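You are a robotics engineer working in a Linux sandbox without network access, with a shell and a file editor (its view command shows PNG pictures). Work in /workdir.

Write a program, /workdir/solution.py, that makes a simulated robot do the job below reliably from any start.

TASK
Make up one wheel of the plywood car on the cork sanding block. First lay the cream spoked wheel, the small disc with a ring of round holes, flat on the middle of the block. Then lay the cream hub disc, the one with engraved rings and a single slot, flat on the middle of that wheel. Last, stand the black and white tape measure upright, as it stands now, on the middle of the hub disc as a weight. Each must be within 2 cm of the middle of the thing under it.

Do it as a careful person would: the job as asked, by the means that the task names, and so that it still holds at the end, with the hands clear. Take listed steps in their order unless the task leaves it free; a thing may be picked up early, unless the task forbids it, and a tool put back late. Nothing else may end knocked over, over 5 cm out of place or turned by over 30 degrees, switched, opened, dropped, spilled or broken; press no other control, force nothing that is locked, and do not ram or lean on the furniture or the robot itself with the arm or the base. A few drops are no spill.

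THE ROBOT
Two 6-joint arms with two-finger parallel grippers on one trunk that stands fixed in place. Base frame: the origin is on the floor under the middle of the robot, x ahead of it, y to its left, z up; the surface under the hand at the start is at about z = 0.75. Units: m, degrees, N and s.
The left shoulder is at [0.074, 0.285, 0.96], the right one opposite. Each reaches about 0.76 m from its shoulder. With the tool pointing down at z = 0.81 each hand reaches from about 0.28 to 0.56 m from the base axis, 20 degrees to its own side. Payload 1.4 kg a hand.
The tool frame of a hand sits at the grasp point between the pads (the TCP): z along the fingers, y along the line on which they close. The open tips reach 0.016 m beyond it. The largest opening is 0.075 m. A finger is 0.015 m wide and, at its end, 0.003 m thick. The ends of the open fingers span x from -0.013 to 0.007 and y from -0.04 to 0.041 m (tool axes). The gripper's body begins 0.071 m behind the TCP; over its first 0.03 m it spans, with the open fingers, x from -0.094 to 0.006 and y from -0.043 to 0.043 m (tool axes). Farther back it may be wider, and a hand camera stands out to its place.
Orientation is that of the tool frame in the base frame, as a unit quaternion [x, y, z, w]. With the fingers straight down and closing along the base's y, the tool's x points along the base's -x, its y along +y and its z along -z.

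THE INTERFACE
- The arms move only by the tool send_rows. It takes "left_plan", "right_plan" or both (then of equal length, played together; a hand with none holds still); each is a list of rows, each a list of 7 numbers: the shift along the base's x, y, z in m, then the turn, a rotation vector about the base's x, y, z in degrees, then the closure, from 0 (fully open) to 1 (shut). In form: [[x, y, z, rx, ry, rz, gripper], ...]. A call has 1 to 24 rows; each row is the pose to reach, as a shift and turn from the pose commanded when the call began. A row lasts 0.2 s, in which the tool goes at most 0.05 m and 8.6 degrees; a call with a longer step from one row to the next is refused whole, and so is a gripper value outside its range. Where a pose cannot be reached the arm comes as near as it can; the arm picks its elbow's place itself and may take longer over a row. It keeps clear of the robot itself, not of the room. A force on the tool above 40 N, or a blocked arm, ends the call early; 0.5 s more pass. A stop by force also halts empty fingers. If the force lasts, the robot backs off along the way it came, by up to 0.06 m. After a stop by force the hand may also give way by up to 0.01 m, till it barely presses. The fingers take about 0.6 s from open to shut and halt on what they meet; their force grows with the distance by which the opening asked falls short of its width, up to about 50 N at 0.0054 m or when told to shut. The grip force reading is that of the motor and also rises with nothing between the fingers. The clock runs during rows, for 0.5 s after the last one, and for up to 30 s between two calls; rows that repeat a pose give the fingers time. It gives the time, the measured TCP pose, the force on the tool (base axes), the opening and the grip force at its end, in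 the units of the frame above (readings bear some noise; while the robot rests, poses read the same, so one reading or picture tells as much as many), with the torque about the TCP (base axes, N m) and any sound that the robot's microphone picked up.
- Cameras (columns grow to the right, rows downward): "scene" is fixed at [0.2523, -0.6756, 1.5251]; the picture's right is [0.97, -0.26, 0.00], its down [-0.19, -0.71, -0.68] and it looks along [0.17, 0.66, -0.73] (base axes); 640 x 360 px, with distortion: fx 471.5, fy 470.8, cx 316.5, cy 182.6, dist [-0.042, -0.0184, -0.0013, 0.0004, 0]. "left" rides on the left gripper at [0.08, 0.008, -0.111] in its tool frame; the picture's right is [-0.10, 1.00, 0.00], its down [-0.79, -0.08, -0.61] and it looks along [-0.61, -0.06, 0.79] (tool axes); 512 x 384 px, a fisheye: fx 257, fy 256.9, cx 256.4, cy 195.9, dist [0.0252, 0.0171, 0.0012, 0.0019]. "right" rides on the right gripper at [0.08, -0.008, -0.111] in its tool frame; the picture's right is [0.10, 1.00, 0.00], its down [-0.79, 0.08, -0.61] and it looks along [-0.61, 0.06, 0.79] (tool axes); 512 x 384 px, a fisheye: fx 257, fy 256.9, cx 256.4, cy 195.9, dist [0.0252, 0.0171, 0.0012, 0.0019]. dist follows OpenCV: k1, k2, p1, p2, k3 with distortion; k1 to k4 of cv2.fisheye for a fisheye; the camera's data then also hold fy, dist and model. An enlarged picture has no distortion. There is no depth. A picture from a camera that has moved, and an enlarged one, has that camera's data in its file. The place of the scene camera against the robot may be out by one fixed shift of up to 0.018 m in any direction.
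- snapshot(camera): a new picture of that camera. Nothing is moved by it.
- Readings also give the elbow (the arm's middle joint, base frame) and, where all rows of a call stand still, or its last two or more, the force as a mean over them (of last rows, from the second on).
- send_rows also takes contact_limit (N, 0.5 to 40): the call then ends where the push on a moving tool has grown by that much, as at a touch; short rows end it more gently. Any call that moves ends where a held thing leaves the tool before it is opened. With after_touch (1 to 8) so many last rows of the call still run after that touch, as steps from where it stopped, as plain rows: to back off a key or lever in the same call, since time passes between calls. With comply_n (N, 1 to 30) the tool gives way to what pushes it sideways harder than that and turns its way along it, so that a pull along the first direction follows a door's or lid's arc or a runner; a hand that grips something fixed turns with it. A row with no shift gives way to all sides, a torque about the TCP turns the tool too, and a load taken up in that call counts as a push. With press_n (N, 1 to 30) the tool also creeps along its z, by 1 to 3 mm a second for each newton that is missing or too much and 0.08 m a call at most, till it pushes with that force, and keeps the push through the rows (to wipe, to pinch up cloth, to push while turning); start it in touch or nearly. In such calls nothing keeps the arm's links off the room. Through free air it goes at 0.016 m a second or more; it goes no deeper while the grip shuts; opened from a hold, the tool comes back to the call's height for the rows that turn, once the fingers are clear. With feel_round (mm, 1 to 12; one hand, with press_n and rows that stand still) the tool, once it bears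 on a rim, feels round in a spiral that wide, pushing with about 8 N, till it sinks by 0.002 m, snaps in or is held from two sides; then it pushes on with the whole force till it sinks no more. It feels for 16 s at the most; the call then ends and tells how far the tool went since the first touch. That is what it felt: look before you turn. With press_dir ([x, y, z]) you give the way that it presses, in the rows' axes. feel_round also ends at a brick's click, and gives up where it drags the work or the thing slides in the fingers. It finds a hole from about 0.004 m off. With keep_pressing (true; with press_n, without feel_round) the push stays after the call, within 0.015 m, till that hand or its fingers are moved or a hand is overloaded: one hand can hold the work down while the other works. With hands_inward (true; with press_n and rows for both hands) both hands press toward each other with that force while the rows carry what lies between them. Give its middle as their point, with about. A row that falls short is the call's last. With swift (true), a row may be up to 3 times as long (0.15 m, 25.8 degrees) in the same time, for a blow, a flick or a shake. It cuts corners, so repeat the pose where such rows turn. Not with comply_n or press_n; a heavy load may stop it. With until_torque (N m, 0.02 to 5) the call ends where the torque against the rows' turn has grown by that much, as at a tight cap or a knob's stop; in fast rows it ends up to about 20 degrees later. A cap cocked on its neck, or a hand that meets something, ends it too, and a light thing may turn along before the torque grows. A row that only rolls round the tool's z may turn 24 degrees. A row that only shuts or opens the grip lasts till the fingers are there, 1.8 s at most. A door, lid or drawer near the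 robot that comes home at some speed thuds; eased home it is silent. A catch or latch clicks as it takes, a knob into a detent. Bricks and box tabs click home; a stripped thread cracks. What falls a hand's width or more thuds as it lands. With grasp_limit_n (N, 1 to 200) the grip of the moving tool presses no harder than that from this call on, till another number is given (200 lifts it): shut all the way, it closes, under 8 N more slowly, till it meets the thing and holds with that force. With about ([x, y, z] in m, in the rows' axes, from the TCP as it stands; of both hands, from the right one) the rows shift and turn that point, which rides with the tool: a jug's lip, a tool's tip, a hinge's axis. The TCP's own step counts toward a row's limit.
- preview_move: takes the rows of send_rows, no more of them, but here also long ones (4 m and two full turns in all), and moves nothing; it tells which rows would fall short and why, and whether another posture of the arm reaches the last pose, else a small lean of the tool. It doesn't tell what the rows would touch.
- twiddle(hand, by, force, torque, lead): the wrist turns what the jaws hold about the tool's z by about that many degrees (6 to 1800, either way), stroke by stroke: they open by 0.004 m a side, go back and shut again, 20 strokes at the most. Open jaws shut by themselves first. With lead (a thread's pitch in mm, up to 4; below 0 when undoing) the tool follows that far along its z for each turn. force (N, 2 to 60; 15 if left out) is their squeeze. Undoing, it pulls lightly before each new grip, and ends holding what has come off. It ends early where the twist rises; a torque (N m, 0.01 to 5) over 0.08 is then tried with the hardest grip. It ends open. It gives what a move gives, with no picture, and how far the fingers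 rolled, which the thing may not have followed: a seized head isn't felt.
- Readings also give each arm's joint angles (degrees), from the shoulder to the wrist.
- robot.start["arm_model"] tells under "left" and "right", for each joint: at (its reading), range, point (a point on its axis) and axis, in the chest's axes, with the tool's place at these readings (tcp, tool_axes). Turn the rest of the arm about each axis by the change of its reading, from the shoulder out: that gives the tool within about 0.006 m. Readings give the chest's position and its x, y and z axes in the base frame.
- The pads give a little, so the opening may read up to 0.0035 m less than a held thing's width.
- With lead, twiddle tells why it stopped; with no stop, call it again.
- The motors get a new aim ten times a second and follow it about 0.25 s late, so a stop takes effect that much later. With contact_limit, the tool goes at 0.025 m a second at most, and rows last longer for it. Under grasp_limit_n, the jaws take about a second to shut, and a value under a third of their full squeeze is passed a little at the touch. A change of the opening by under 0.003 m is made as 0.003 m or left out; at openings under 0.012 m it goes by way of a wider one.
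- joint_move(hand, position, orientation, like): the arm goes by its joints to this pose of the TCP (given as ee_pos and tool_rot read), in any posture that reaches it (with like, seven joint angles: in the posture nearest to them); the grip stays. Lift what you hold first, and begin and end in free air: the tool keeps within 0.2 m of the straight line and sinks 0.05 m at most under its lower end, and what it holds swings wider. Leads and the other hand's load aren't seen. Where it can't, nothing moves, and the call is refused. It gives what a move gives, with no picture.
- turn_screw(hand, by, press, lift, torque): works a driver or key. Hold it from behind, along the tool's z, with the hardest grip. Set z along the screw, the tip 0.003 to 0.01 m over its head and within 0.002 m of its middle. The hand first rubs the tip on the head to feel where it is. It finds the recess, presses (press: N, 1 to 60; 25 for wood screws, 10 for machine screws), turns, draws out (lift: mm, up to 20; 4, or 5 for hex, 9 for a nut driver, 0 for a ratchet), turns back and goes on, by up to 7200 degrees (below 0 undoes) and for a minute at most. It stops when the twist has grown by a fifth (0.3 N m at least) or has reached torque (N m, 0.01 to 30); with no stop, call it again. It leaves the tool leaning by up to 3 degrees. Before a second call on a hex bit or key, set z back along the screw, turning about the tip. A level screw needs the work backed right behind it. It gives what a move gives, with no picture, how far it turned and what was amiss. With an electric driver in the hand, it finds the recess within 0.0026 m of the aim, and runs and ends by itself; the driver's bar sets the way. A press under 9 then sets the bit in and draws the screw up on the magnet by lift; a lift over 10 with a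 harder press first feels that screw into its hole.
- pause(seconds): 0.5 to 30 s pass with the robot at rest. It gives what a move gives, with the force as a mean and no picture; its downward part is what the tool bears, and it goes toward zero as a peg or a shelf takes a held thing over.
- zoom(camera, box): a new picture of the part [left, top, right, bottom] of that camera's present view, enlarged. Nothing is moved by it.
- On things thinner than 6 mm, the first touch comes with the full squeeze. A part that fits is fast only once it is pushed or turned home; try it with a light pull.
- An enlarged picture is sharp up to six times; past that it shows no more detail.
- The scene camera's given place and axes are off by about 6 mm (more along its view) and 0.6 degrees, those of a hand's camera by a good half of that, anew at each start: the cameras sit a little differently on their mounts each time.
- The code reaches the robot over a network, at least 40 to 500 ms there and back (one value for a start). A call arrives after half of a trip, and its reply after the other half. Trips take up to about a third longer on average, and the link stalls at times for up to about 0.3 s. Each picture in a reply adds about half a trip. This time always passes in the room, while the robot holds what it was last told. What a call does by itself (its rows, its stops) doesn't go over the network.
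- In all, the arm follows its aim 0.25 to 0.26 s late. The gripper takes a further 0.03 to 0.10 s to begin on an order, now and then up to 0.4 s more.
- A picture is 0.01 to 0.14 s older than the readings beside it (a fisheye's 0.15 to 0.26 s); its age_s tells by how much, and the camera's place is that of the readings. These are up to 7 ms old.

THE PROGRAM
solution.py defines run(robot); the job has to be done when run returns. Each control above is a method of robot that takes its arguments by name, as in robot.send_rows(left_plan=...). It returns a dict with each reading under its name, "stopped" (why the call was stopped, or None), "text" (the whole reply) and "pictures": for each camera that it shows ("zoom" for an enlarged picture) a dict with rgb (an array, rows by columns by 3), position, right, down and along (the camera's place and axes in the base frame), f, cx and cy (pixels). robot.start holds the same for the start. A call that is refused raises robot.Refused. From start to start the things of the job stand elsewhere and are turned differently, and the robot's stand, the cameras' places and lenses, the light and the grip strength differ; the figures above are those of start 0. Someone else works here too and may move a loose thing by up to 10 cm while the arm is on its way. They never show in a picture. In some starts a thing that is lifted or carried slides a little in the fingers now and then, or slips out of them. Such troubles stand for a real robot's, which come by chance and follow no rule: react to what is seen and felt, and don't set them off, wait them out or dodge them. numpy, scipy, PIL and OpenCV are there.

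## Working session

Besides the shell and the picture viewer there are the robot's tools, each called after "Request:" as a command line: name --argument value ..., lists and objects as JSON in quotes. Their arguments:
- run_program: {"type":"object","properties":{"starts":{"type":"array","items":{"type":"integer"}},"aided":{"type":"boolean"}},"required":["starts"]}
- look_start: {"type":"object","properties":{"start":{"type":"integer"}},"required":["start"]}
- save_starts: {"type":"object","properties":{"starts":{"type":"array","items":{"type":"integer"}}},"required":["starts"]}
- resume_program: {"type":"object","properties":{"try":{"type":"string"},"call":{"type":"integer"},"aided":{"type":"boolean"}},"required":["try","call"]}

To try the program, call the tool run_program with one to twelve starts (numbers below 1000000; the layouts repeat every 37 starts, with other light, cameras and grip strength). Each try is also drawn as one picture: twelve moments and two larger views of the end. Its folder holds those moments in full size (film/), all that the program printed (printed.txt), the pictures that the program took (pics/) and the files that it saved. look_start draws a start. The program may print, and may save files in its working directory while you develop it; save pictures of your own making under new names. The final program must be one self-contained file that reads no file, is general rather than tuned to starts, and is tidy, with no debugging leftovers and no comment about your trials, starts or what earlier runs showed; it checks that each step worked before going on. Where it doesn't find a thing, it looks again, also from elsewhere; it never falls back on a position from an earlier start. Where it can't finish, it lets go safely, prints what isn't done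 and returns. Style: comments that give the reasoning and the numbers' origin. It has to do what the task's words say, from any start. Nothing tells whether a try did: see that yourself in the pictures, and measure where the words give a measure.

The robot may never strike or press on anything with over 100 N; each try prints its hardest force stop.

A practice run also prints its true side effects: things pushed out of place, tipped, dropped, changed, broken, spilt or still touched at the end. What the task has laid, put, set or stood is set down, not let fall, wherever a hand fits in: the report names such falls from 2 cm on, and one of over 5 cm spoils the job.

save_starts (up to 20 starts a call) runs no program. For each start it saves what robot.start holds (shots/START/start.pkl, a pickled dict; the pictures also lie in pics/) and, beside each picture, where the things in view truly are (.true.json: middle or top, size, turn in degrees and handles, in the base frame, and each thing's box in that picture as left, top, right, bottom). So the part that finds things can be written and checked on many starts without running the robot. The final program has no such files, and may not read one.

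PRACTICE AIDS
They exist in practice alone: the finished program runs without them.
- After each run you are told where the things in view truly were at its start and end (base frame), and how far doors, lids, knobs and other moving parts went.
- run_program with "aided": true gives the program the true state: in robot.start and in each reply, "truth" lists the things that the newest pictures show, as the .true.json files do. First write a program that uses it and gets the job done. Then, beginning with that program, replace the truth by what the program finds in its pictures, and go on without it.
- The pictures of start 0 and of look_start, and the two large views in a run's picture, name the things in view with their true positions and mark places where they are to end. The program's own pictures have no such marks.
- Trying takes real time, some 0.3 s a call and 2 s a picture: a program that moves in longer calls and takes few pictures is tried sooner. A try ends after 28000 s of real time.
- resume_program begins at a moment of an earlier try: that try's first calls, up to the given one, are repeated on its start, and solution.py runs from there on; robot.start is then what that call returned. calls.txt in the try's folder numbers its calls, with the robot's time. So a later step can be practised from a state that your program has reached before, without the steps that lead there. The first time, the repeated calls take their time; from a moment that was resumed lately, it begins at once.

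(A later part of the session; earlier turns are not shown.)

Request:
run_program --starts '[150,151,152,153,154,156,157,159]' --aided true

```text
start 150: the program ran to its end; ended at 303 s after 252 calls; force stops 0; side effects: none; picture: runs/019_start150/film.png
truly, at the start (base frame, m): spoked wheel middle [0.554, -0.076, 0.751], turned -92.0 degrees; sanding block middle [0.403, -0.003, 0.765], turned 106.0 degrees; hub disc middle [0.483, 0.017, 0.751], turned 109.0 degrees; tape measure middle [0.428, 0.107, 0.783], turned 0.0 degrees; side panel middle [0.585, 0.14, 0.807], turned 18.0 degrees; windscreen frame middle [0.585, 0.169, 0.789], turned 108.0 degrees; dashboard middle [0.566, 0.091, 0.751], turned -109.0 degrees; side panel middle [0.58, 0.156, 0.757], turned 18.0 degrees; steering wheel middle [0.588, 0.155, 0.771], turned 108.0 degrees; axle bar middle [0.58, -0.2, 0.751], turned -90.0 degrees; wing mirror middle [0.566, 0.239, 0.751], turned 40.0 degrees; bulkhead middle [0.608, 0.148, 0.78], turned 108.0 degrees; console rib middle [0.59, 0.09, 0.751], turned -99.0 degrees; floor plate middle [0.597, -0.049, 0.754], turned -123.0 degrees; seat side middle [0.592, -0.026, 0.751], turned -68.0 degrees; rear bumper middle [0.579, -0.3, 0.751], turned -90.0 degrees
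truly, at the end (base frame, m): spoked wheel middle [0.405, 0.0, 0.781], turned -92.0 degrees; sanding block middle [0.404, -0.002, 0.765], turned 106.0 degrees; hub disc middle [0.404, -0.001, 0.784], turned 108.0 degrees; tape measure middle [0.405, -0.001, 0.819], turned 0.0 degrees; display base middle [0.505, -0.555, 0.756], turned -90.0 degrees; instruction sheet middle [0.525, 0.565, 0.75], its own corners [[0.415, 0.631, 0.75], [0.425, 0.484, 0.751], [0.635, 0.499, 0.75], [0.625, 0.646, 0.75]], 100% lying open; spent plywood sheet middle [0.57, 0.375, 0.751], turned 7.0 degrees; rear bumper middle [0.579, -0.3, 0.751], turned -90.0 degrees; front bumper middle [0.61, -0.36, 0.751], turned -90.0 degrees; wing mirror middle [0.566, 0.239, 0.751], turned 40.0 degrees; axle bar middle [0.58, -0.2, 0.751], turned -90.0 degrees; windscreen frame middle [0.585, 0.169, 0.789], turned 108.0 degrees; side panel middle [0.585, 0.14, 0.807], turned 18.0 degrees; side panel middle [0.58, 0.156, 0.757], turned 18.0 degrees; belly plate middle [0.622, 0.223, 0.751], turned -78.0 degrees; boot lid middle [0.629, 0.229, 0.757], turned -74.0 degrees
FAULT ('drop', 'spoked wheel', [0.0, 0.03, 0.0])
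Trouble: the spoked wheel has slipped out of the fingers
Trouble: the left arm stopped in row 3 (left hand): the held thing left the tool; the commanded pose is now the measured one

start 151: the program ran to its end; ended at 369 s after 305 calls; force stops 0; side effects: none; picture: runs/019_start151/film.png
truly, at the start (base frame, m): spoked wheel middle [0.527, -0.075, 0.751], turned 174.0 degrees; sanding block middle [0.43, -0.107, 0.765], turned 22.0 degrees; hub disc middle [0.564, -0.051, 0.751], turned 23.0 degrees; tape measure middle [0.554, 0.155, 0.783], turned 0.0 degrees; side panel middle [0.635, 0.04, 0.807], turned 18.0 degrees; wing mirror middle [0.616, 0.139, 0.751], turned 40.0 degrees; windscreen frame middle [0.635, 0.068, 0.789], turned 108.0 degrees; side panel middle [0.63, 0.056, 0.757], turned 18.0 degrees; steering wheel middle [0.638, 0.054, 0.771], turned 108.0 degrees; dashboard middle [0.616, -0.009, 0.751], turned -109.0 degrees; bulkhead middle [0.658, 0.048, 0.78], turned 108.0 degrees; console rib middle [0.64, -0.01, 0.751], turned -99.0 degrees; spent plywood sheet middle [0.62, 0.275, 0.751], turned 7.0 degrees; belly plate middle [0.672, 0.123, 0.751], turned -78.0 degrees; bonnet middle [0.678, 0.118, 0.76], turned -89.0 degrees; boot lid middle [0.679, 0.129, 0.757], turned -74.0 degrees
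truly, at the end (base frame, m): spoked wheel middle [0.447, -0.113, 0.781], turned 179.0 degrees; sanding block middle [0.437, -0.11, 0.765], turned 22.0 degrees; hub disc middle [0.448, -0.112, 0.784], turned 29.0 degrees; tape measure middle [0.449, -0.11, 0.819], turned -1.0 degrees; instruction sheet middle [0.575, 0.465, 0.75], its own corners [[0.465, 0.531, 0.75], [0.476, 0.384, 0.751], [0.685, 0.398, 0.75], [0.675, 0.546, 0.75]], 100% lying open; rear bumper middle [0.629, -0.4, 0.751], turned -90.0 degrees; display base middle [0.555, -0.655, 0.756], turned -90.0 degrees; axle bar middle [0.63, -0.3, 0.751], turned -90.0 degrees; spent plywood sheet middle [0.62, 0.275, 0.751], turned 7.0 degrees; front bumper middle [0.659, -0.46, 0.751], turned -90.0 degrees
FAULT ('drop', 'hub disc', [0.014, 0.012, 0.0])
Trouble: the hub disc has slipped out of the fingers
Trouble: the jaws shut to 0 mm on the hub disc

start 152: the program ran to its end; ended at 261 s after 218 calls; force stops 0; side effects: none; picture: runs/019_start152/film.png
truly, at the start (base frame, m): spoked wheel middle [0.386, -0.152, 0.751], turned -30.0 degrees; sanding block middle [0.383, -0.037, 0.765], turned 37.0 degrees; hub disc middle [0.481, -0.012, 0.751], turned 34.0 degrees; tape measure middle [0.398, 0.055, 0.783], turned 0.0 degrees; side panel middle [0.585, 0.09, 0.807], turned 18.0 degrees; windscreen frame middle [0.585, 0.118, 0.789], turned 108.0 degrees; wing mirror middle [0.566, 0.189, 0.751], turned 40.0 degrees; side panel middle [0.58, 0.106, 0.757], turned 18.0 degrees; steering wheel middle [0.588, 0.104, 0.771], turned 108.0 degrees; dashboard middle [0.566, 0.041, 0.751], turned -109.0 degrees; bulkhead middle [0.608, 0.098, 0.78], turned 108.0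 degrees; console rib middle [0.59, 0.04, 0.751], turned -99.0 degrees; belly plate middle [0.622, 0.173, 0.751], turned -78.0 degrees; bonnet middle [0.628, 0.168, 0.76], turned -89.0 degrees; boot lid middle [0.629, 0.179, 0.757], turned -74.0 degrees; roof panel middle [0.632, 0.171, 0.754], turned -58.0 degrees
truly, at the end (base frame, m): spoked wheel middle [0.388, -0.048, 0.781], turned -33.0 degrees; sanding block middle [0.389, -0.046, 0.765], turned 35.0 degrees; hub disc middle [0.386, -0.047, 0.784], turned 7.0 degrees; tape measure middle [0.385, -0.047, 0.819], turned 0.0 degrees; instruction sheet middle [0.525, 0.515, 0.75], its own corners [[0.415, 0.581, 0.75], [0.426, 0.434, 0.751], [0.635, 0.448, 0.75], [0.625, 0.596, 0.75]], 100% lying open; display base middle [0.505, -0.605, 0.756], turned -90.0 degrees; rear bumper middle [0.579, -0.35, 0.751], turned -90.0 degrees; spent plywood sheet middle [0.57, 0.325, 0.751], turned 7.0 degrees; front bumper middle [0.609, -0.41, 0.751], turned -90.0 degrees; axle bar middle [0.58, -0.25, 0.751], turned -90.0 degrees; wing mirror middle [0.566, 0.189, 0.751], turned 40.0 degrees; wood chip middle [0.478, -0.076, 0.751], turned -102.0 degrees; nose panel middle [0.631, -0.25, 0.751], turned -90.0 degrees
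FAULT ('drop', 'hub disc', [0.0, 0.042, 0.0])
Trouble: the hub disc has slipped out of the fingers

start 153: the program ran to its end; ended at 219 s after 181 calls; force stops 0; side effects: none; picture: runs/019_start153/film.png
truly, at the start (base frame, m): spoked wheel middle [0.529, -0.196, 0.751], turned 83.0 degrees; sanding block middle [0.377, -0.076, 0.765], turned -126.0 degrees; hub disc middle [0.491, -0.148, 0.751], turned 35.0 degrees; tape measure middle [0.396, 0.211, 0.783], turned 0.0 degrees; side panel middle [0.585, 0.09, 0.807], turned 18.0 degrees; windscreen frame middle [0.585, 0.118, 0.789], turned 108.0 degrees; wing mirror middle [0.566, 0.189, 0.751], turned 40.0 degrees; side panel middle [0.58, 0.106, 0.757], turned 18.0 degrees; steering wheel middle [0.588, 0.104, 0.771], turned 108.0 degrees; dashboard middle [0.566, 0.041, 0.751], turned -109.0 degrees; bulkhead middle [0.608, 0.098, 0.78], turned 108.0 degrees; console rib middle [0.59, 0.04, 0.751], turned -99.0 degrees; axle bar middle [0.58, -0.25, 0.751], turned -90.0 degrees; belly plate middle [0.622, 0.173, 0.751], turned -78.0 degrees; bonnet middle [0.628, 0.168, 0.76], turned -89.0 degrees; boot lid middle [0.629, 0.179, 0.757], turned -74.0 degrees
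truly, at the end (base frame, m): spoked wheel middle [0.379, -0.078, 0.781], turned 82.0 degrees; sanding block middle [0.377, -0.076, 0.765], turned -126.0 degrees; hub disc middle [0.378, -0.077, 0.784], turned 39.0 degrees; tape measure middle [0.376, -0.076, 0.819], turned 1.0 degrees; instruction sheet middle [0.525, 0.515, 0.75], its own corners [[0.415, 0.581, 0.75], [0.426, 0.434, 0.751], [0.635, 0.448, 0.75], [0.625, 0.596, 0.75]], 100% lying open; display base middle [0.505, -0.605, 0.756], turned -90.0 degrees; rear bumper middle [0.579, -0.35, 0.751], turned -90.0 degrees; spent plywood sheet middle [0.57, 0.325, 0.751], turned 7.0 degrees; front bumper middle [0.609, -0.41, 0.751], turned -90.0 degrees; axle bar middle [0.58, -0.25, 0.751], turned -90.0 degrees; wing mirror middle [0.566, 0.189, 0.751], turned 40.0 degrees; nose panel middle [0.631, -0.25, 0.751], turned -90.0 degrees
FAULT ('drop', 'tape measure', [0.0, 0.018, 0.0])

start 154: the program ran to its end; ended at 495 s after 386 calls; force stops 0; side effects: tape measure tipped; picture: runs/019_start154/film.png
truly, at the start (base frame, m): spoked wheel middle [0.575, -0.23, 0.751], turned -36.0 degrees; sanding block middle [0.416, -0.069, 0.765], turned -124.0 degrees; hub disc middle [0.447, 0.036, 0.751], turned -132.0 degrees; tape measure middle [0.382, 0.16, 0.783], turned 0.0 degrees; side panel middle [0.585, 0.04, 0.807], turned 18.0 degrees; windscreen frame middle [0.585, 0.068, 0.789], turned 108.0 degrees; wing mirror middle [0.566, 0.139, 0.751], turned 40.0 degrees; side panel middle [0.58, 0.056, 0.757], turned 18.0 degrees; steering wheel middle [0.588, 0.054, 0.771], turned 108.0 degrees; dashboard middle [0.566, -0.009, 0.751], turned -109.0 degrees; bulkhead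 middle [0.608, 0.048, 0.78], turned 108.0 degrees; console rib middle [0.59, -0.01, 0.751], turned -99.0 degrees; belly plate middle [0.622, 0.123, 0.751], turned -78.0 degrees; bonnet middle [0.628, 0.118, 0.76], turned -89.0 degrees; boot lid middle [0.629, 0.129, 0.757], turned -74.0 degrees; spent plywood sheet middle [0.57, 0.275, 0.751], turned 7.0 degrees
truly, at the end (base frame, m): spoked wheel middle [0.415, -0.067, 0.781], turned -41.0 degrees; sanding block middle [0.418, -0.064, 0.765], turned -124.0 degrees; hub disc middle [0.415, -0.068, 0.784], turned -157.0 degrees; tape measure middle [0.416, -0.071, 0.819], turned 146.0 degrees; instruction sheet middle [0.525, 0.465, 0.75], its own corners [[0.415, 0.531, 0.75], [0.426, 0.384, 0.751], [0.635, 0.398, 0.75], [0.625, 0.546, 0.75]], 100% lying open; rear bumper middle [0.579, -0.4, 0.751], turned -90.0 degrees; display base middle [0.505, -0.655, 0.756], turned -90.0 degrees; spent plywood sheet middle [0.57, 0.275, 0.751], turned 7.0 degrees; axle bar middle [0.58, -0.3, 0.751], turned -90.0 degrees; front bumper middle [0.609, -0.46, 0.751], turned -90.0 degrees; nose panel middle [0.631, -0.3, 0.751], turned -90.0 degrees
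FAULT ('drop', 'tape measure', [0.03, 0.0, 0.0])
Trouble: the tape measure has slipped out of the fingers

start 156: the program ran to its end; ended at 331 s after 289 calls; force stops 0; side effects: sander was pushed out of place; picture: runs/019_start156/film.png
truly, at the start (base frame, m): spoked wheel middle [0.474, -0.002, 0.751], turned 38.0 degrees; sanding block middle [0.362, 0.044, 0.765], turned -117.0 degrees; hub disc middle [0.496, -0.1, 0.751], turned 47.0 degrees; tape measure middle [0.372, 0.196, 0.783], turned 0.0 degrees; side panel middle [0.585, 0.14, 0.807], turned 18.0 degrees; windscreen frame middle [0.585, 0.169, 0.789], turned 108.0 degrees; side panel middle [0.58, 0.156, 0.757], turned 18.0 degrees; dashboard middle [0.566, 0.091, 0.751], turned -109.0 degrees; steering wheel middle [0.588, 0.155, 0.771], turned 108.0 degrees; wing mirror middle [0.566, 0.239, 0.751], turned 40.0 degrees; bulkhead middle [0.608, 0.148, 0.78], turned 108.0 degrees; console rib middle [0.59, 0.09, 0.751], turned -99.0 degrees; belly plate middle [0.622, 0.223, 0.751], turned -78.0 degrees; bonnet middle [0.628, 0.218, 0.76], turned -89.0 degrees; boot lid middle [0.629, 0.229, 0.757], turned -74.0 degrees; wing mirror middle [0.605, 0.01, 0.751], turned -116.0 degrees
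truly, at the end (base frame, m): spoked wheel middle [0.366, -0.042, 0.781], turned 39.0 degrees; sanding block middle [0.366, -0.044, 0.765], turned -117.0 degrees; hub disc middle [0.369, -0.041, 0.784], turned 51.0 degrees; tape measure middle [0.372, -0.041, 0.819], turned -1.0 degrees; display base middle [0.505, -0.555, 0.756], turned -90.0 degrees; instruction sheet middle [0.525, 0.565, 0.75], its own corners [[0.415, 0.631, 0.75], [0.425, 0.484, 0.751], [0.635, 0.499, 0.75], [0.625, 0.646, 0.75]], 100% lying open; spent plywood sheet middle [0.57, 0.375, 0.751], turned 7.0 degrees; rear bumper middle [0.579, -0.3, 0.751], turned -90.0 degrees; front bumper middle [0.61, -0.36, 0.751], turned -90.0 degrees; wing mirror middle [0.566, 0.239, 0.751], turned 40.0 degrees; axle bar middle [0.58, -0.2, 0.751], turned -90.0 degrees; windscreen frame middle [0.585, 0.169, 0.789], turned 108.0 degrees; side panel middle [0.585, 0.14, 0.807], turned 18.0 degrees; side panel middle [0.58, 0.156, 0.757], turned 18.0 degrees; belly plate middle [0.622, 0.223, 0.751], turned -78.0 degrees; steering wheel middle [0.588, 0.155, 0.771], turned 108.0 degrees
FAULT ('drop', 'spoked wheel', [-0.045, 0.0, 0.0])
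Trouble: the spoked wheel has slipped out of the fingers
Trouble: the right arm stopped in row 7 (right hand): the held thing left the tool; the commanded pose is now the measured one
Trouble: the left arm stopped in row 8 (left hand): the held thing left the tool; the commanded pose is now the measured one

start 157: the program ran to its end; ended at 250 s after 185 calls; force stops 0; side effects: none; picture: runs/019_start157/film.png
truly, at the start (base frame, m): spoked wheel middle [0.525, -0.227, 0.751], turned -23.0 degrees; sanding block middle [0.364, -0.107, 0.765], turned -21.0 degrees; hub disc middle [0.468, 0.001, 0.751], turned 13.0 degrees; tape measure middle [0.446, 0.18, 0.783], turned 0.0 degrees; display base middle [0.505, -0.605, 0.756], turned -90.0 degrees; front bumper middle [0.609, -0.41, 0.751], turned -90.0 degrees; rear bumper middle [0.579, -0.35, 0.751], turned -90.0 degrees; side panel middle [0.585, 0.09, 0.807], turned 18.0 degrees; windscreen frame middle [0.585, 0.118, 0.789], turned 108.0 degrees; tin of beeswax middle [0.68, -0.57, 0.762], turned -90.0 degrees; side panel middle [0.58, 0.106, 0.757], turned 18.0 degrees; steering wheel middle [0.588, 0.104, 0.771], turned 108.0 degrees; dashboard middle [0.566, 0.041, 0.751], turned -109.0 degrees; wing mirror middle [0.566, 0.189, 0.751], turned 40.0 degrees; bulkhead middle [0.608, 0.098, 0.78], turned 108.0 degrees; console rib middle [0.59, 0.04, 0.751], turned -99.0 degrees
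truly, at the end (base frame, m): spoked wheel middle [0.364, -0.109, 0.781], turned -23.0 degrees; sanding block middle [0.364, -0.107, 0.765], turned -21.0 degrees; hub disc middle [0.364, -0.111, 0.784], turned 13.0 degrees; tape measure middle [0.365, -0.108, 0.819], turned 0.0 degrees; instruction sheet middle [0.525, 0.515, 0.75], its own corners [[0.415, 0.581, 0.75], [0.426, 0.434, 0.751], [0.635, 0.448, 0.75], [0.625, 0.596, 0.75]], 100% lying open; display base middle [0.505, -0.605, 0.756], turned -90.0 degrees; rear bumper middle [0.579, -0.35, 0.751], turned -90.0 degrees; spent plywood sheet middle [0.57, 0.325, 0.751], turned 7.0 degrees; front bumper middle [0.609, -0.41, 0.751], turned -90.0 degrees; axle bar middle [0.58, -0.25, 0.751], turned -90.0 degrees; wing mirror middle [0.566, 0.189, 0.751], turned 40.0 degrees; nose panel middle [0.631, -0.25, 0.751], turned -90.0 degrees
FAULT ('block', 'tape measure', [-0.04, -0.06, 0])

start 159: the program ran to its end; ended at 241 s after 201 calls; force stops 0; side effects: none; picture: runs/019_start159/film.png
truly, at the start (base frame, m): spoked wheel middle [0.459, -0.1, 0.751], turned -155.0 degrees; sanding block middle [0.377, -0.097, 0.765], turned 72.0 degrees; hub disc middle [0.465, -0.052, 0.751], turned 32.0 degrees; tape measure middle [0.413, 0.237, 0.783], turned 0.0 degrees; display base middle [0.505, -0.605, 0.756], turned -90.0 degrees; side panel middle [0.585, 0.09, 0.807], turned 18.0 degrees; windscreen frame middle [0.585, 0.118, 0.789], turned 108.0 degrees; side panel middle [0.58, 0.106, 0.757], turned 18.0 degrees; steering wheel middle [0.588, 0.104, 0.771], turned 108.0 degrees; dashboard middle [0.566, 0.041, 0.751], turned -109.0 degrees; steering column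 middle [0.598, 0.106, 0.771], turned 18.0 degrees; bulkhead middle [0.608, 0.098, 0.78], turned 108.0 degrees; front bumper middle [0.609, -0.41, 0.751], turned -90.0 degrees; rear bumper middle [0.579, -0.35, 0.751], turned -90.0 degrees; console rib middle [0.59, 0.04, 0.751], turned -99.0 degrees; belly plate middle [0.622, 0.173, 0.751], turned -78.0 degrees
truly, at the end (base frame, m): spoked wheel middle [0.403, -0.038, 0.781], turned -155.0 degrees; sanding block middle [0.403, -0.038, 0.765], turned 72.0 degrees; hub disc middle [0.403, -0.038, 0.784], turned 104.0 degrees; tape measure middle [0.406, -0.038, 0.819], turned 0.0 degrees; instruction sheet middle [0.525, 0.515, 0.75], its own corners [[0.415, 0.581, 0.75], [0.426, 0.434, 0.751], [0.635, 0.448, 0.75], [0.625, 0.596, 0.75]], 100% lying open; display base middle [0.505, -0.605, 0.756], turned -90.0 degrees; spent plywood sheet middle [0.57, 0.325, 0.751], turned 7.0 degrees; rear bumper middle [0.579, -0.35, 0.751], turned -90.0 degrees; front bumper middle [0.609, -0.41, 0.751], turned -90.0 degrees; axle bar middle [0.58, -0.25, 0.751], turned -90.0 degrees; wing mirror middle [0.566, 0.189, 0.751], turned 40.0 degrees; nose panel middle [0.631, -0.25, 0.751], turned -90.0 degrees
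FAULT ('drop', 'hub disc', [-0.028, 0.0, 0.0])
Trouble: the hub disc has slipped out of the fingers
```

```bash
cd /workdir && ls && python dev/events.py 019 | head -120
```

```text
dev
pics
runs
shots
solution.py
src
src_v1
src_v2
start0
tmp
019_start150 70-71 spoked wheel [ 3. -1.  1.] 0d; 173 STOP stopped in row 3 (left hand): the held thing left the tool; the commanded pose i
019_start151 109-110 hub disc [2. 1. 0.] 0d; 145-146 spoked wheel [ 1. -2.  0.] 0d; 145-146 hub disc [ 2. -2.  0.] 1d; 178-179 sanding block [ 6. -3.  0.] 0d; 187-188 hub disc [-1.  0. -2.] 1d
019_start152 130-131 spoked wheel [ 2. -2.  0.] 1d; 130-131 sanding block [ 1. -2.  0.] 1d; 135-136 spoked wheel [ 2. -2.  0.] 1d; 135-136 sanding block [ 2. -3.  0.] 1d
019_start153 66-67 spoked wheel [-3.  1.  0.] 1d
019_start154 69-70 spoked wheel [-3. -2.  0.] 0d; 163-164 tape measure [-40.  23.  -1.] 3d; 212-213 tape measure [-1. -1. -4.] 0d; 247-248 sanding block [2. 5. 0.] 0d; 255-256 hub disc [ 0.  0. -3.] 0d; 283-284 spoked wheel [ 2. -2.  0.] 0d
019_start156 83-123 sanding block [  3. -88.   0.] 0d; 126 STOP stopped in row 7 (right hand): the held thing left the tool; the commanded pose ; 238 STOP stopped in row 8 (left hand): the held thing left the tool; the commanded pose i; 237-238 tape measure [ 2.  1. -1.] 1d
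019_start157 
019_start159 55-56 sanding block [26. 59.  0.] 0d
```

```bash
cd /workdir && cat src/e_job.py
```

```text
# ---------------------------------------------------------------------------- the job

LEANS = np.arange(0, 36, 5)  # beyond that the hand's camera comes down to the block's height
YAWS = np.arange(-130, 131, 10)
# The jaws open 7 mm a side round a disc and 12 mm round the tape measure, to fit in by neighbours.
GAP = {WHEEL: 0.044, HUB: 0.044, TAPE: 0.058}
# In N. Under 8 N the jaws shut slowly; a hard bite can shoot a disc out like a pip.
SQUEEZE = {WHEEL: 7, HUB: 7, TAPE: 200}
# How far a thing can slide down in the fingers and still be held.
SLIDE = {WHEEL: 0.0, HUB: 0.0, TAPE: 0.02}
# From the near rim of a disc between the fingertips toward the hand's camera (tool frame).
SIGHT_LINE = np.linspace([0.022, 0, 0.008], [0.05, 0, -0.05], 8)


def grip_pose(thing, yaw, lean):
    """A disc is pinched with the fingertips on the ground. The tape measure is held a little
    over its middle, so that it hangs straight."""
    if thing.name == TAPE:
        return Pose(thing.point + 0.008 * UP, yaw, lean)
    # Of a leaning fingertip only the corner is as low as the rim, so that must meet its middle.
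    back = np.interp(lean, [0, 10, 25, 35], [0.005, 0.0035, 0.0015, 0.0008])
    corner = foot(thing) - back * heading(yaw)
    return Pose(corner - tool_axes(yaw, lean) @ [TIP_X, 0, TIP_Z], yaw, lean)


def in_tool(thing, point, rot):
    return Thing(thing.name, (thing.point - point) @ rot, rot.T @ thing.rot)


def in_room(thing, point, rot):
    return Thing(thing.name, point + rot @ thing.point, rot @ thing.rot)


def put_pose(held, goal, like):
    """A pose turned like the given one, with the held thing's middle over the goal and its
    lowest point or a fingertip's at that height."""
    rot = tool_axes(like.yaw, like.lean)
    lowest = (np.vstack([corners(held), [TIP_X, 0, TIP_Z]]) @ rot[2]).min()
    return like._replace(point=goal - at_height(rot @ held.point, lowest))


def turn_cost(name, turn):
    """The tape measure is to stand as it stood, so it is turned as little as the reach allows."""
    turn = np.abs(turn)
    return turn / 15 + np.maximum(turn - 25, 0) / 2 if name == TAPE else turn / 100


class Job(Bench):
    """The three moves, each of them looked at afterwards and made again if it did not hold."""

    def __init__(self, robot):
        super().__init__(robot)
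        self.reviewer = None  # the arm that has seen the stack since a thing was last moved
        self.tries = Counter()  # how often each arm has gone for each thing
        self.setbacks = Trouble, robot.Refused

    # -- planning

    def strain(self, arm, poses, name, spare=0.008):
        """The cost of working at each pose: infinite out of reach, else mostly the crowding.
        The way up from it must be in reach too, with some to spare for what a closer look corrects."""
        farther = [shifted(pose, spare * unit(at_height(pose.point - arm.pivots[0], 0)) + rise * UP)
                   for rise in (0, 0.04 + 3 * spare) for pose in poses]
        q, miss = arm.joints_for(farther)
        cost = (self.crowding(arm, poses, gripper_points(GAP[name]), name)
                + np.array([pose.lean for pose in poses]) / 15 + q[:len(poses), -1] ** 2 / 3)
        return np.where(miss.reshape(2, -1).max(0) < REACHED, cost, np.inf)

    def plan(self, arm, name, goal):
        """The cost and pose of the best grip that also serves at the goal with the same lean."""
        thing = self.things[name]
        yaws = YAWS if name in DISCS else (bearing(thing.rot[:, 0]) + 90) % 180 + np.array([-270, -90, 90])
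        there = thing._replace(point=goal + SIZE[name][2] / 2 * UP)
        picks = [grip_pose(thing, yaw, lean) for lean in LEANS for yaw in yaws]
        puts = [grip_pose(there, yaw, lean) for lean in LEANS for yaw in YAWS]
        onward = (self.strain(arm, puts, name).reshape(len(LEANS), 1, -1)
                  + turn_cost(name, yaws[:, None] - YAWS)).min(2).ravel()
        if name in DISCS:
            onward += np.minimum(self.crowding(arm, picks, SIGHT_LINE, name) / 4, 5)
        else:  # second best: a grip 12 mm higher keeps the fingertips over a block beside it
            picks, onward = picks + [shifted(pose, 0.012 * UP) for pose in picks], np.r_[onward, onward + 3]
        cost = self.strain(arm, picks, name) + onward
        cost[[abs(pose.yaw) > YAWS.max() for pose in picks]] = np.inf
        return cost.min(), picks[cost.argmin()]

    def plan_put(self, arm, grip, goal):
        name = arm.held.name
        yaws = np.array([yaw for yaw in grip.yaw + np.arange(-150, 151, 5) if abs(yaw) <= YAWS.max()])
        poses = [put_pose(arm.held, goal, grip._replace(yaw=yaw)) for yaw in yaws]
        cost = self.strain(arm, poses, name, spare=0) + turn_cost(name, yaws - grip.yaw)
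        if np.isinf(cost.min()):
            raise Trouble(f"the {arm.side} arm cannot reach the {name}'s place with this grip")
        DBG(" put", poses[cost.argmin()].point * 1000, round(poses[cost.argmin()].yaw), round(cost.min(), 1))
        return poses[cost.argmin()]

    def free_spot(self, arm, name):
        """A patch of bare mat, 0.14 m across, where both arms can work."""
        spots = grid([0.30, 0.34, 0.38, 0.42], np.linspace(-0.18, 0.18, 13), [TABLE])
        patch = np.vstack([radius * circle(UP, 24) for radius in np.linspace(0.005, 0.07, 10)])
        cost = self.crowding(arm, [Pose(spot, 0, 0) for spot in spots], patch, name) + 20 * np.abs(spots[:, 1])
        return spots[cost.argmin()]

    # -- taking hold

    def check_room(self, arm, name, grip):
        """Before the fingers go down: has the block or the tape measure been moved into their way?"""
        before, shape = dict(self.things), gripper_points(GAP[name])
        planned = self.crowding(arm, [grip], shape, name)[0]
        seen = self.inspect(arm, [], grip.point)[1]
        moved = [each for each in seen if apart(seen[each].point, before[each].point) > 0.025]
        if moved and (name in moved or self.crowding(arm, [grip], shape, name)[0] > planned + 5):
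            raise Trouble(f"the {moved[0]} has been moved")

    def aim_at_disc(self, arm, name):
        """A close look on the way down. None if something hides the disc: then the last look
        holds, and the jaws' width will tell."""
        arm.come_to_rest()
        before = self.things[name]
        disc = self.close_up(arm.outlook(), top(before), 0.012)
        if disc and disc.name == name:
            return disc
        self.inspect(arm, [name], before.point)
        if apart(self.things[name].point, before.point) > 0.012:
            raise Trouble(f"the {name} is no longer under the hand")
        DBG("  blind")
        return None

    def pinch(self, arm, name, grip):
        """Both fingertips down beside a disc; returns it as last seen."""
        arm.glide(shifted(grip, 0.035 * UP), speed=0.08)
        self.check_room(arm, name, grip)
        disc = self.aim_at_disc(arm, name)
        seen = self.gauge(disc) if disc else self.things[name]
        grip, drift = grip_pose(seen, grip.yaw, grip.lean), np.zeros(3)
        for _ in range(3):
            aim = shifted(grip, -drift)
            arm.settle(shifted(aim, 0.008 * UP), speed=0.04)
            arm.glide(aim, speed=0.015)
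            arm.sink(0.007)  # through the joints' friction, to rest on the tips with a few N
            disc = self.aim_at_disc(arm, name)
            seen = disc.thing() if disc else seen
            now = arm.pose()
            miss = now.point - grip_pose(seen, now.yaw, now.lean).point
            along, across = miss @ heading(grip.yaw), miss @ heading(grip.yaw + 90)
            DBG("  touch miss along, across, up", np.array([along, across, miss[2]]) * 1000, "tool", in_tool(seen, *arm.frame()).point * 1000, "roll", round(np.degrees(seen.rot[:, 2] @ arm.frame()[1][:, 1]), 2), "F", arm.reply[arm.side + "_ft_force"])
            # The tip's edge is 12 mm long, the jaws centre the disc, and its rim is 3 mm high.
            if abs(along) < 0.0025 and abs(across) < 0.004 and miss[2] < 0.002:
                break
            drift += at_height(miss, np.clip(miss[2], 0, 0.003))
        return seen

    def aim_at_tape(self, arm):
        arm.come_to_rest()
        before = self.things[TAPE]
        outline = Silhouette(self.snapshot(arm), TAPE, before.point, 0.02, level=False)
        seen = outline.fit(before.point, before.rot, np.eye(3)[:2], [UP])
        DBG("  clasp", seen.point * 1000, round(bearing(seen.rot[:, 0]), 1), round(outline.share(seen, shown=0.3), 2))
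        if outline.share(seen, shown=0.3) < 0.3 or apart(seen.point, before.point) > 0.015:
            raise Trouble("the tape measure is no longer under the hand")
        self.things[TAPE] = seen
        return seen

    def clasp(self, arm, grip):
        """Down on both sides of the tape measure; returns it as last seen."""
        over = foot(self.things[TAPE])[2] + SIZE[TAPE][2] + TIP_Z + 0.012
        arm.glide(grip._replace(point=at_height(grip.point, over)), speed=0.08)
        self.check_room(arm, TAPE, grip)
        seen = self.aim_at_tape(arm)
        yaw = grip.yaw + (bearing(seen.rot[:, 0]) - grip.yaw + 90) % 180 - 90
        for height in (over, grip.point[2]):
            arm.settle(Pose(at_height(seen.point, height), yaw, grip.lean), 0.002, speed=0.05)
        return self.aim_at_tape(arm)

    def take(self, arm, name, grip):
        arm.gap = GAP[name]
        arm.travel(grip._replace(point=at_height(grip.point, SAFE)))
        thing = self.pinch(arm, name, grip) if name in DISCS else self.clasp(arm, grip)
        arm.jaws(0, grasp_limit_n=SQUEEZE[name])
        DBG("  width", arm.width)
        if abs(arm.width - SIZE[name][1]) > 0.004:  # the pads give by up to 3.5 mm
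            raise Trouble(f"the jaws shut to {1000 * arm.width:.0f} mm on the {name}")
        held = in_tool(thing, *arm.frame())
        arm.held = held._replace(point=held.point * [1, 0, 1])  # the jaws have centred it

    def check_hold(self, arm):
        """See how the thing sits in the fingers now; it may have slid."""
        name = arm.held.name
        if not arm.holds():
            raise Trouble(f"the {name} has slipped out of the fingers")
        point, rot = arm.frame()
        guess = in_room(arm.held, point, rot)
        if name in DISCS:
            disc = self.close_up(arm.outlook(), top(guess), 0.012)
            seen = disc.thing() if disc and disc.name == name else guess
        else:
            # Its distance from the camera shows badly, but it can hardly slide any way but down.
            outline = Silhouette(self.snapshot(arm), TAPE, guess.point, 0.03, level=False)
            seen = outline.fit(guess.point, guess.rot, [UP], [], doubt=0.05)
            DBG("  share", round(outline.share(seen, shown=0.3), 2))
            seen = seen if outline.share(seen, shown=0.3) > 0.3 else guess
        DBG("  held", name, "moved", (seen.point - guess.point) * 1000, "at", seen.point * 1000, "tilt", round(tilt(seen.rot[:, 2]), 1), arm.width, seen is guess)
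        arm.held = in_tool(seen, point, rot)

    # -- carrying and setting down

    def carry(self, arm, goal, put):
        """To a pose beside and over the goal, from where the held thing does not hide it. The
        lowest way is taken that would be clear even after a slide, so that a slip is a short fall."""
        here, name = arm.pose(), arm.held.name
        down = -UP @ arm.frame()[1]
        shape = np.vstack([gripper_points(arm.width), corners(arm.held), corners(arm.held) + SLIDE[name] * down])
        across = (0.055 if name in DISCS else 0.09) * heading(put.yaw + 90)  # the latter clears the block
        side = np.sign((here.point - put.point) @ across) or 1
        routes, costs = [], []
        for rise in (0.016, 0.035, 0.065):  # the last clears the car from the block's height
            for way in (side, -side):
                end = shifted(put, way * across + rise * UP)
                start = here._replace(point=at_height(here.point, max(end.point[2], here.point[2] + 0.016)))
                path = between(start, end, np.linspace(0, 1, 12))
                routes.append((rise * UP, way * across, start))
                costs.append(self.crowding(arm, path, shape, name).max() + 60 * rise + (way != side)
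                             + 3000 * arm.joints_for([end])[1][0])
        DBG("  routes", np.array(costs))
        rise, aside, start = routes[np.argmin(costs)]
        arm.glide(start, speed=0.05)
        self.check_hold(arm)
        end = shifted(put_pose(arm.held, goal, put), rise + aside)
        slid = max(end.point[2] - put.point[2] - rise[2], 0)
        if slid > SLIDE[name] + 0.008:
            raise Trouble(f"the {name} is sliding out of the fingers")
        arm.glide(shifted(start, slid * UP), end, speed=0.1)

    def set_down(self, arm, goal, put):
        """From beside the goal: over it, down onto it, and away upward."""
        name, here = arm.held.name, arm.pose()
        self.check_hold(arm)
        put = put_pose(arm.held, goal, put)
        height = max(here.point[2], put.point[2] + 0.012 + SLIDE[name])
        arm.glide(*(pose._replace(point=at_height(pose.point, height)) for pose in (here, put)), speed=0.07)
        if name == TAPE:
            self.check_hold(arm)
            put = put_pose(arm.held, goal, put)
        arm.settle(shifted(put, 0.008 * UP), 0.0012, speed=0.04)
        if name == TAPE:
            arm.glide(put, speed=0.015)
            arm.sink(0.003)  # till the hub bears its weight
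        else:
            arm.glide(shifted(put, 0.001 * UP), speed=0.015)  # pressed on, opening tips would drag the wheel
        DBG("  release miss", (arm.pose().point - put.point) * 1000, "F", arm.reply[arm.side + "_ft_force"])
        self.let_go(arm)

    def let_go(self, arm):
        """Open, a little at first so that the thing is not flicked, and rise straight up."""
        if arm.held:
            thing = in_room(arm.held, *arm.frame())
            height = self.support(thing.name, thing.point) + SIZE[thing.name][2] / 2  # even if it fell
            self.things[thing.name], arm.held = thing._replace(point=at_height(thing.point, height)), None
            arm.jaws(SIZE[thing.name][1] + 0.008)
            if thing.name == TAPE:
                arm.jaws(GAP[TAPE])
        elif arm.gap == 0:
            arm.jaws(arm.width + 0.008)
        here = arm.pose()
        arm.glide(here._replace(point=at_height(here.point, max(SAFE, here.point[2]))), speed=0.06)
        arm.gap = OPENING

    def deliver(self, arm, grip, again):
        """Set the held thing on top of the stack, wherever that is by then. `again` tells that
        it has just been lifted off the block."""
        for _ in range(3):
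            base, goal = STACK[self.stacked], self.summit()
            put = self.plan_put(arm, grip, goal)
            self.carry(arm, goal, put)
            seen = self.inspect(arm, [base] * (base in DISCS), goal)[1]
            if apart(self.summit(), goal) > 0.025:
                continue
            if again and base == WHEEL and WHEEL not in seen:
                base = BLOCK  # fingertips that rest on the block pinch the wheel along with the hub
            if base not in seen or apart(seen[base].point, self.summit()) > 0.02:
                raise Trouble(f"the {base} is no longer where it was")
            return self.set_down(arm, top(seen[base]), put)
        raise Trouble("the sanding block keeps being moved")

    def bring(self, arm, grip, spot):
        put = self.plan_put(arm, grip, spot)
        self.carry(arm, spot, put)
        self.set_down(arm, spot, put)

    def move(self, arm, name, spot=None):
        """Take a thing to the top of the stack, or to a spot on the mat. If that cannot be
        done, it goes back onto the mat."""
        self.reviewer = None
        self.tries[arm, name] += 1
        self.look(arm, name)
        cost, grip = self.plan(arm, name, self.summit() if spot is None else spot)
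        DBG(" grip", arm.side, round(cost, 1), grip.point * 1000, grip.yaw, grip.lean)
        if np.isinf(cost):
            raise Trouble(f"the {name} is out of the {arm.side} arm's reach")
        self.take(arm, name, grip)
        grip, origin, again = arm.pose(), foot(self.things[name]), self.on_block(name)
        try:
            if spot is None:
                self.deliver(arm, grip, again)
            else:
                self.bring(arm, grip, spot)
        except Trouble:
            if arm.holds() and apart(arm.pose().point, grip.point) > 0.02:
                self.bring(arm, grip, self.free_spot(arm, name) if again else origin)
            raise

    def release(self, arm):
        """After a trouble: straight down with whatever is still held, then let go and rise."""
        with suppress(*self.setbacks):  # a stop on the way down means that it rests on something
            if arm.holds():
                thing = in_room(arm.held, *arm.frame())
                ground = at_height(thing.point, self.support(thing.name, thing.point))
                arm.glide(put_pose(arm.held, ground, arm.pose()), speed=0.03)
        with suppress(*self.setbacks):
            if arm.gap < OPENING:
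                self.let_go(arm)

    # -- the steps

    def review(self, arm, within, hoped):
        """Look at the block, in the hope that so many are stacked on it, and count them. The
        lowest thing that shows is the top; those under it were counted before they were covered."""
        view, seen = self.look(arm, BLOCK, also=STACK[hoped])
        off = {name: apart(thing.point, seen[BLOCK].point) for name, thing in seen.items()}
        # The next thing counts too if it has slipped out right over its place.
        level = next((level for level in range(1, self.stacked + 2)
                      if off.get(STACK[level], np.inf) < (np.inf if level <= hoped else 0.03)), hoped)
        name, self.reviewer = STACK[level], arm
        DBG(" review", level, *([(seen[name].point - seen[BLOCK].point) * 1000, "tilt", round(tilt(seen[name].rot[:, 2]), 1), "cream", round(self.bare_cream(view, seen[name]) * 1e6)] if name in seen else ["unseen"]))
        if name not in seen or off[name] > within or tilt(seen[name].rot[:, 2]) > 4:
            level -= 1
        elif level > 1 and self.bare_cream(view, seen[name]) > 1e-4:
            level = 1  # so much of a disc sticks out where the hub is 10 mm off the wheel
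        self.stacked = level

    def step(self, within):
        """The next move, and a look at what came of it."""
        for name in [BLOCK] + STACK[self.stacked + 1:]:
            if name not in self.things:
                self.search(name)
        for arm in self.arms:
            if len(arm.sightings) < 3:
                self.get_ready(arm)
        name, before = STACK[self.stacked + 1], self.stacked
        # An arm that has failed at a thing leaves it to the other, if that is about as handy.
        costs = [self.plan(arm, name, self.summit())[0] + 4 * self.tries[arm, name] for arm in self.arms]
        DBG("STEP", name, "arm costs", np.array(costs), "t", max(arm.reply["time_s"] for arm in self.arms))
        arm = self.arms[np.argmin(costs)]
        if arm is not self.reviewer:
            self.review(arm, within, before)
        if self.stacked != before:
            return
        # What belongs higher up but lies on the block is set aside first; so is what one arm
        # must pass on to the other.
        aside = [name] * bool(np.isinf(min(costs))) + list(filter(self.on_block, STACK[before + 2:]))
        if aside:
            arm = min(self.arms, key=lambda arm: apart(arm.pivots[0], self.things[aside[-1]].point))
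            self.look(arm, aside[-1])
            self.move(arm, aside[-1], self.free_spot(arm, aside[-1]))
        else:
            self.move(arm, name)
            self.review(arm, within, before + 1)

    def do(self):
        troubles = Counter()
        for attempt in range(14):
            try:
                # Things within 10 mm of the block's middle are within the task's 20 mm of each
                # other. Retries may use a little more, rather than take all apart again.
                self.step(within=np.interp(attempt, [2, 6], [0.01, 0.016]))
            except self.setbacks as trouble:
                print("Trouble:", trouble)
                troubles[str(trouble)] += 1
                for arm in self.arms:
                    self.release(arm)
            if self.stacked == 3 or max(troubles.values(), default=0) == 5:
                break
        for arm in self.arms:
            with suppress(*self.setbacks):
                self.park(arm)
        for level, name in enumerate(STACK[1:]):
            print(f"The {name} is {'' if level < self.stacked else 'NOT '}in its place on the {STACK[level]}.")


def run(robot):
    Job(robot).do()
```

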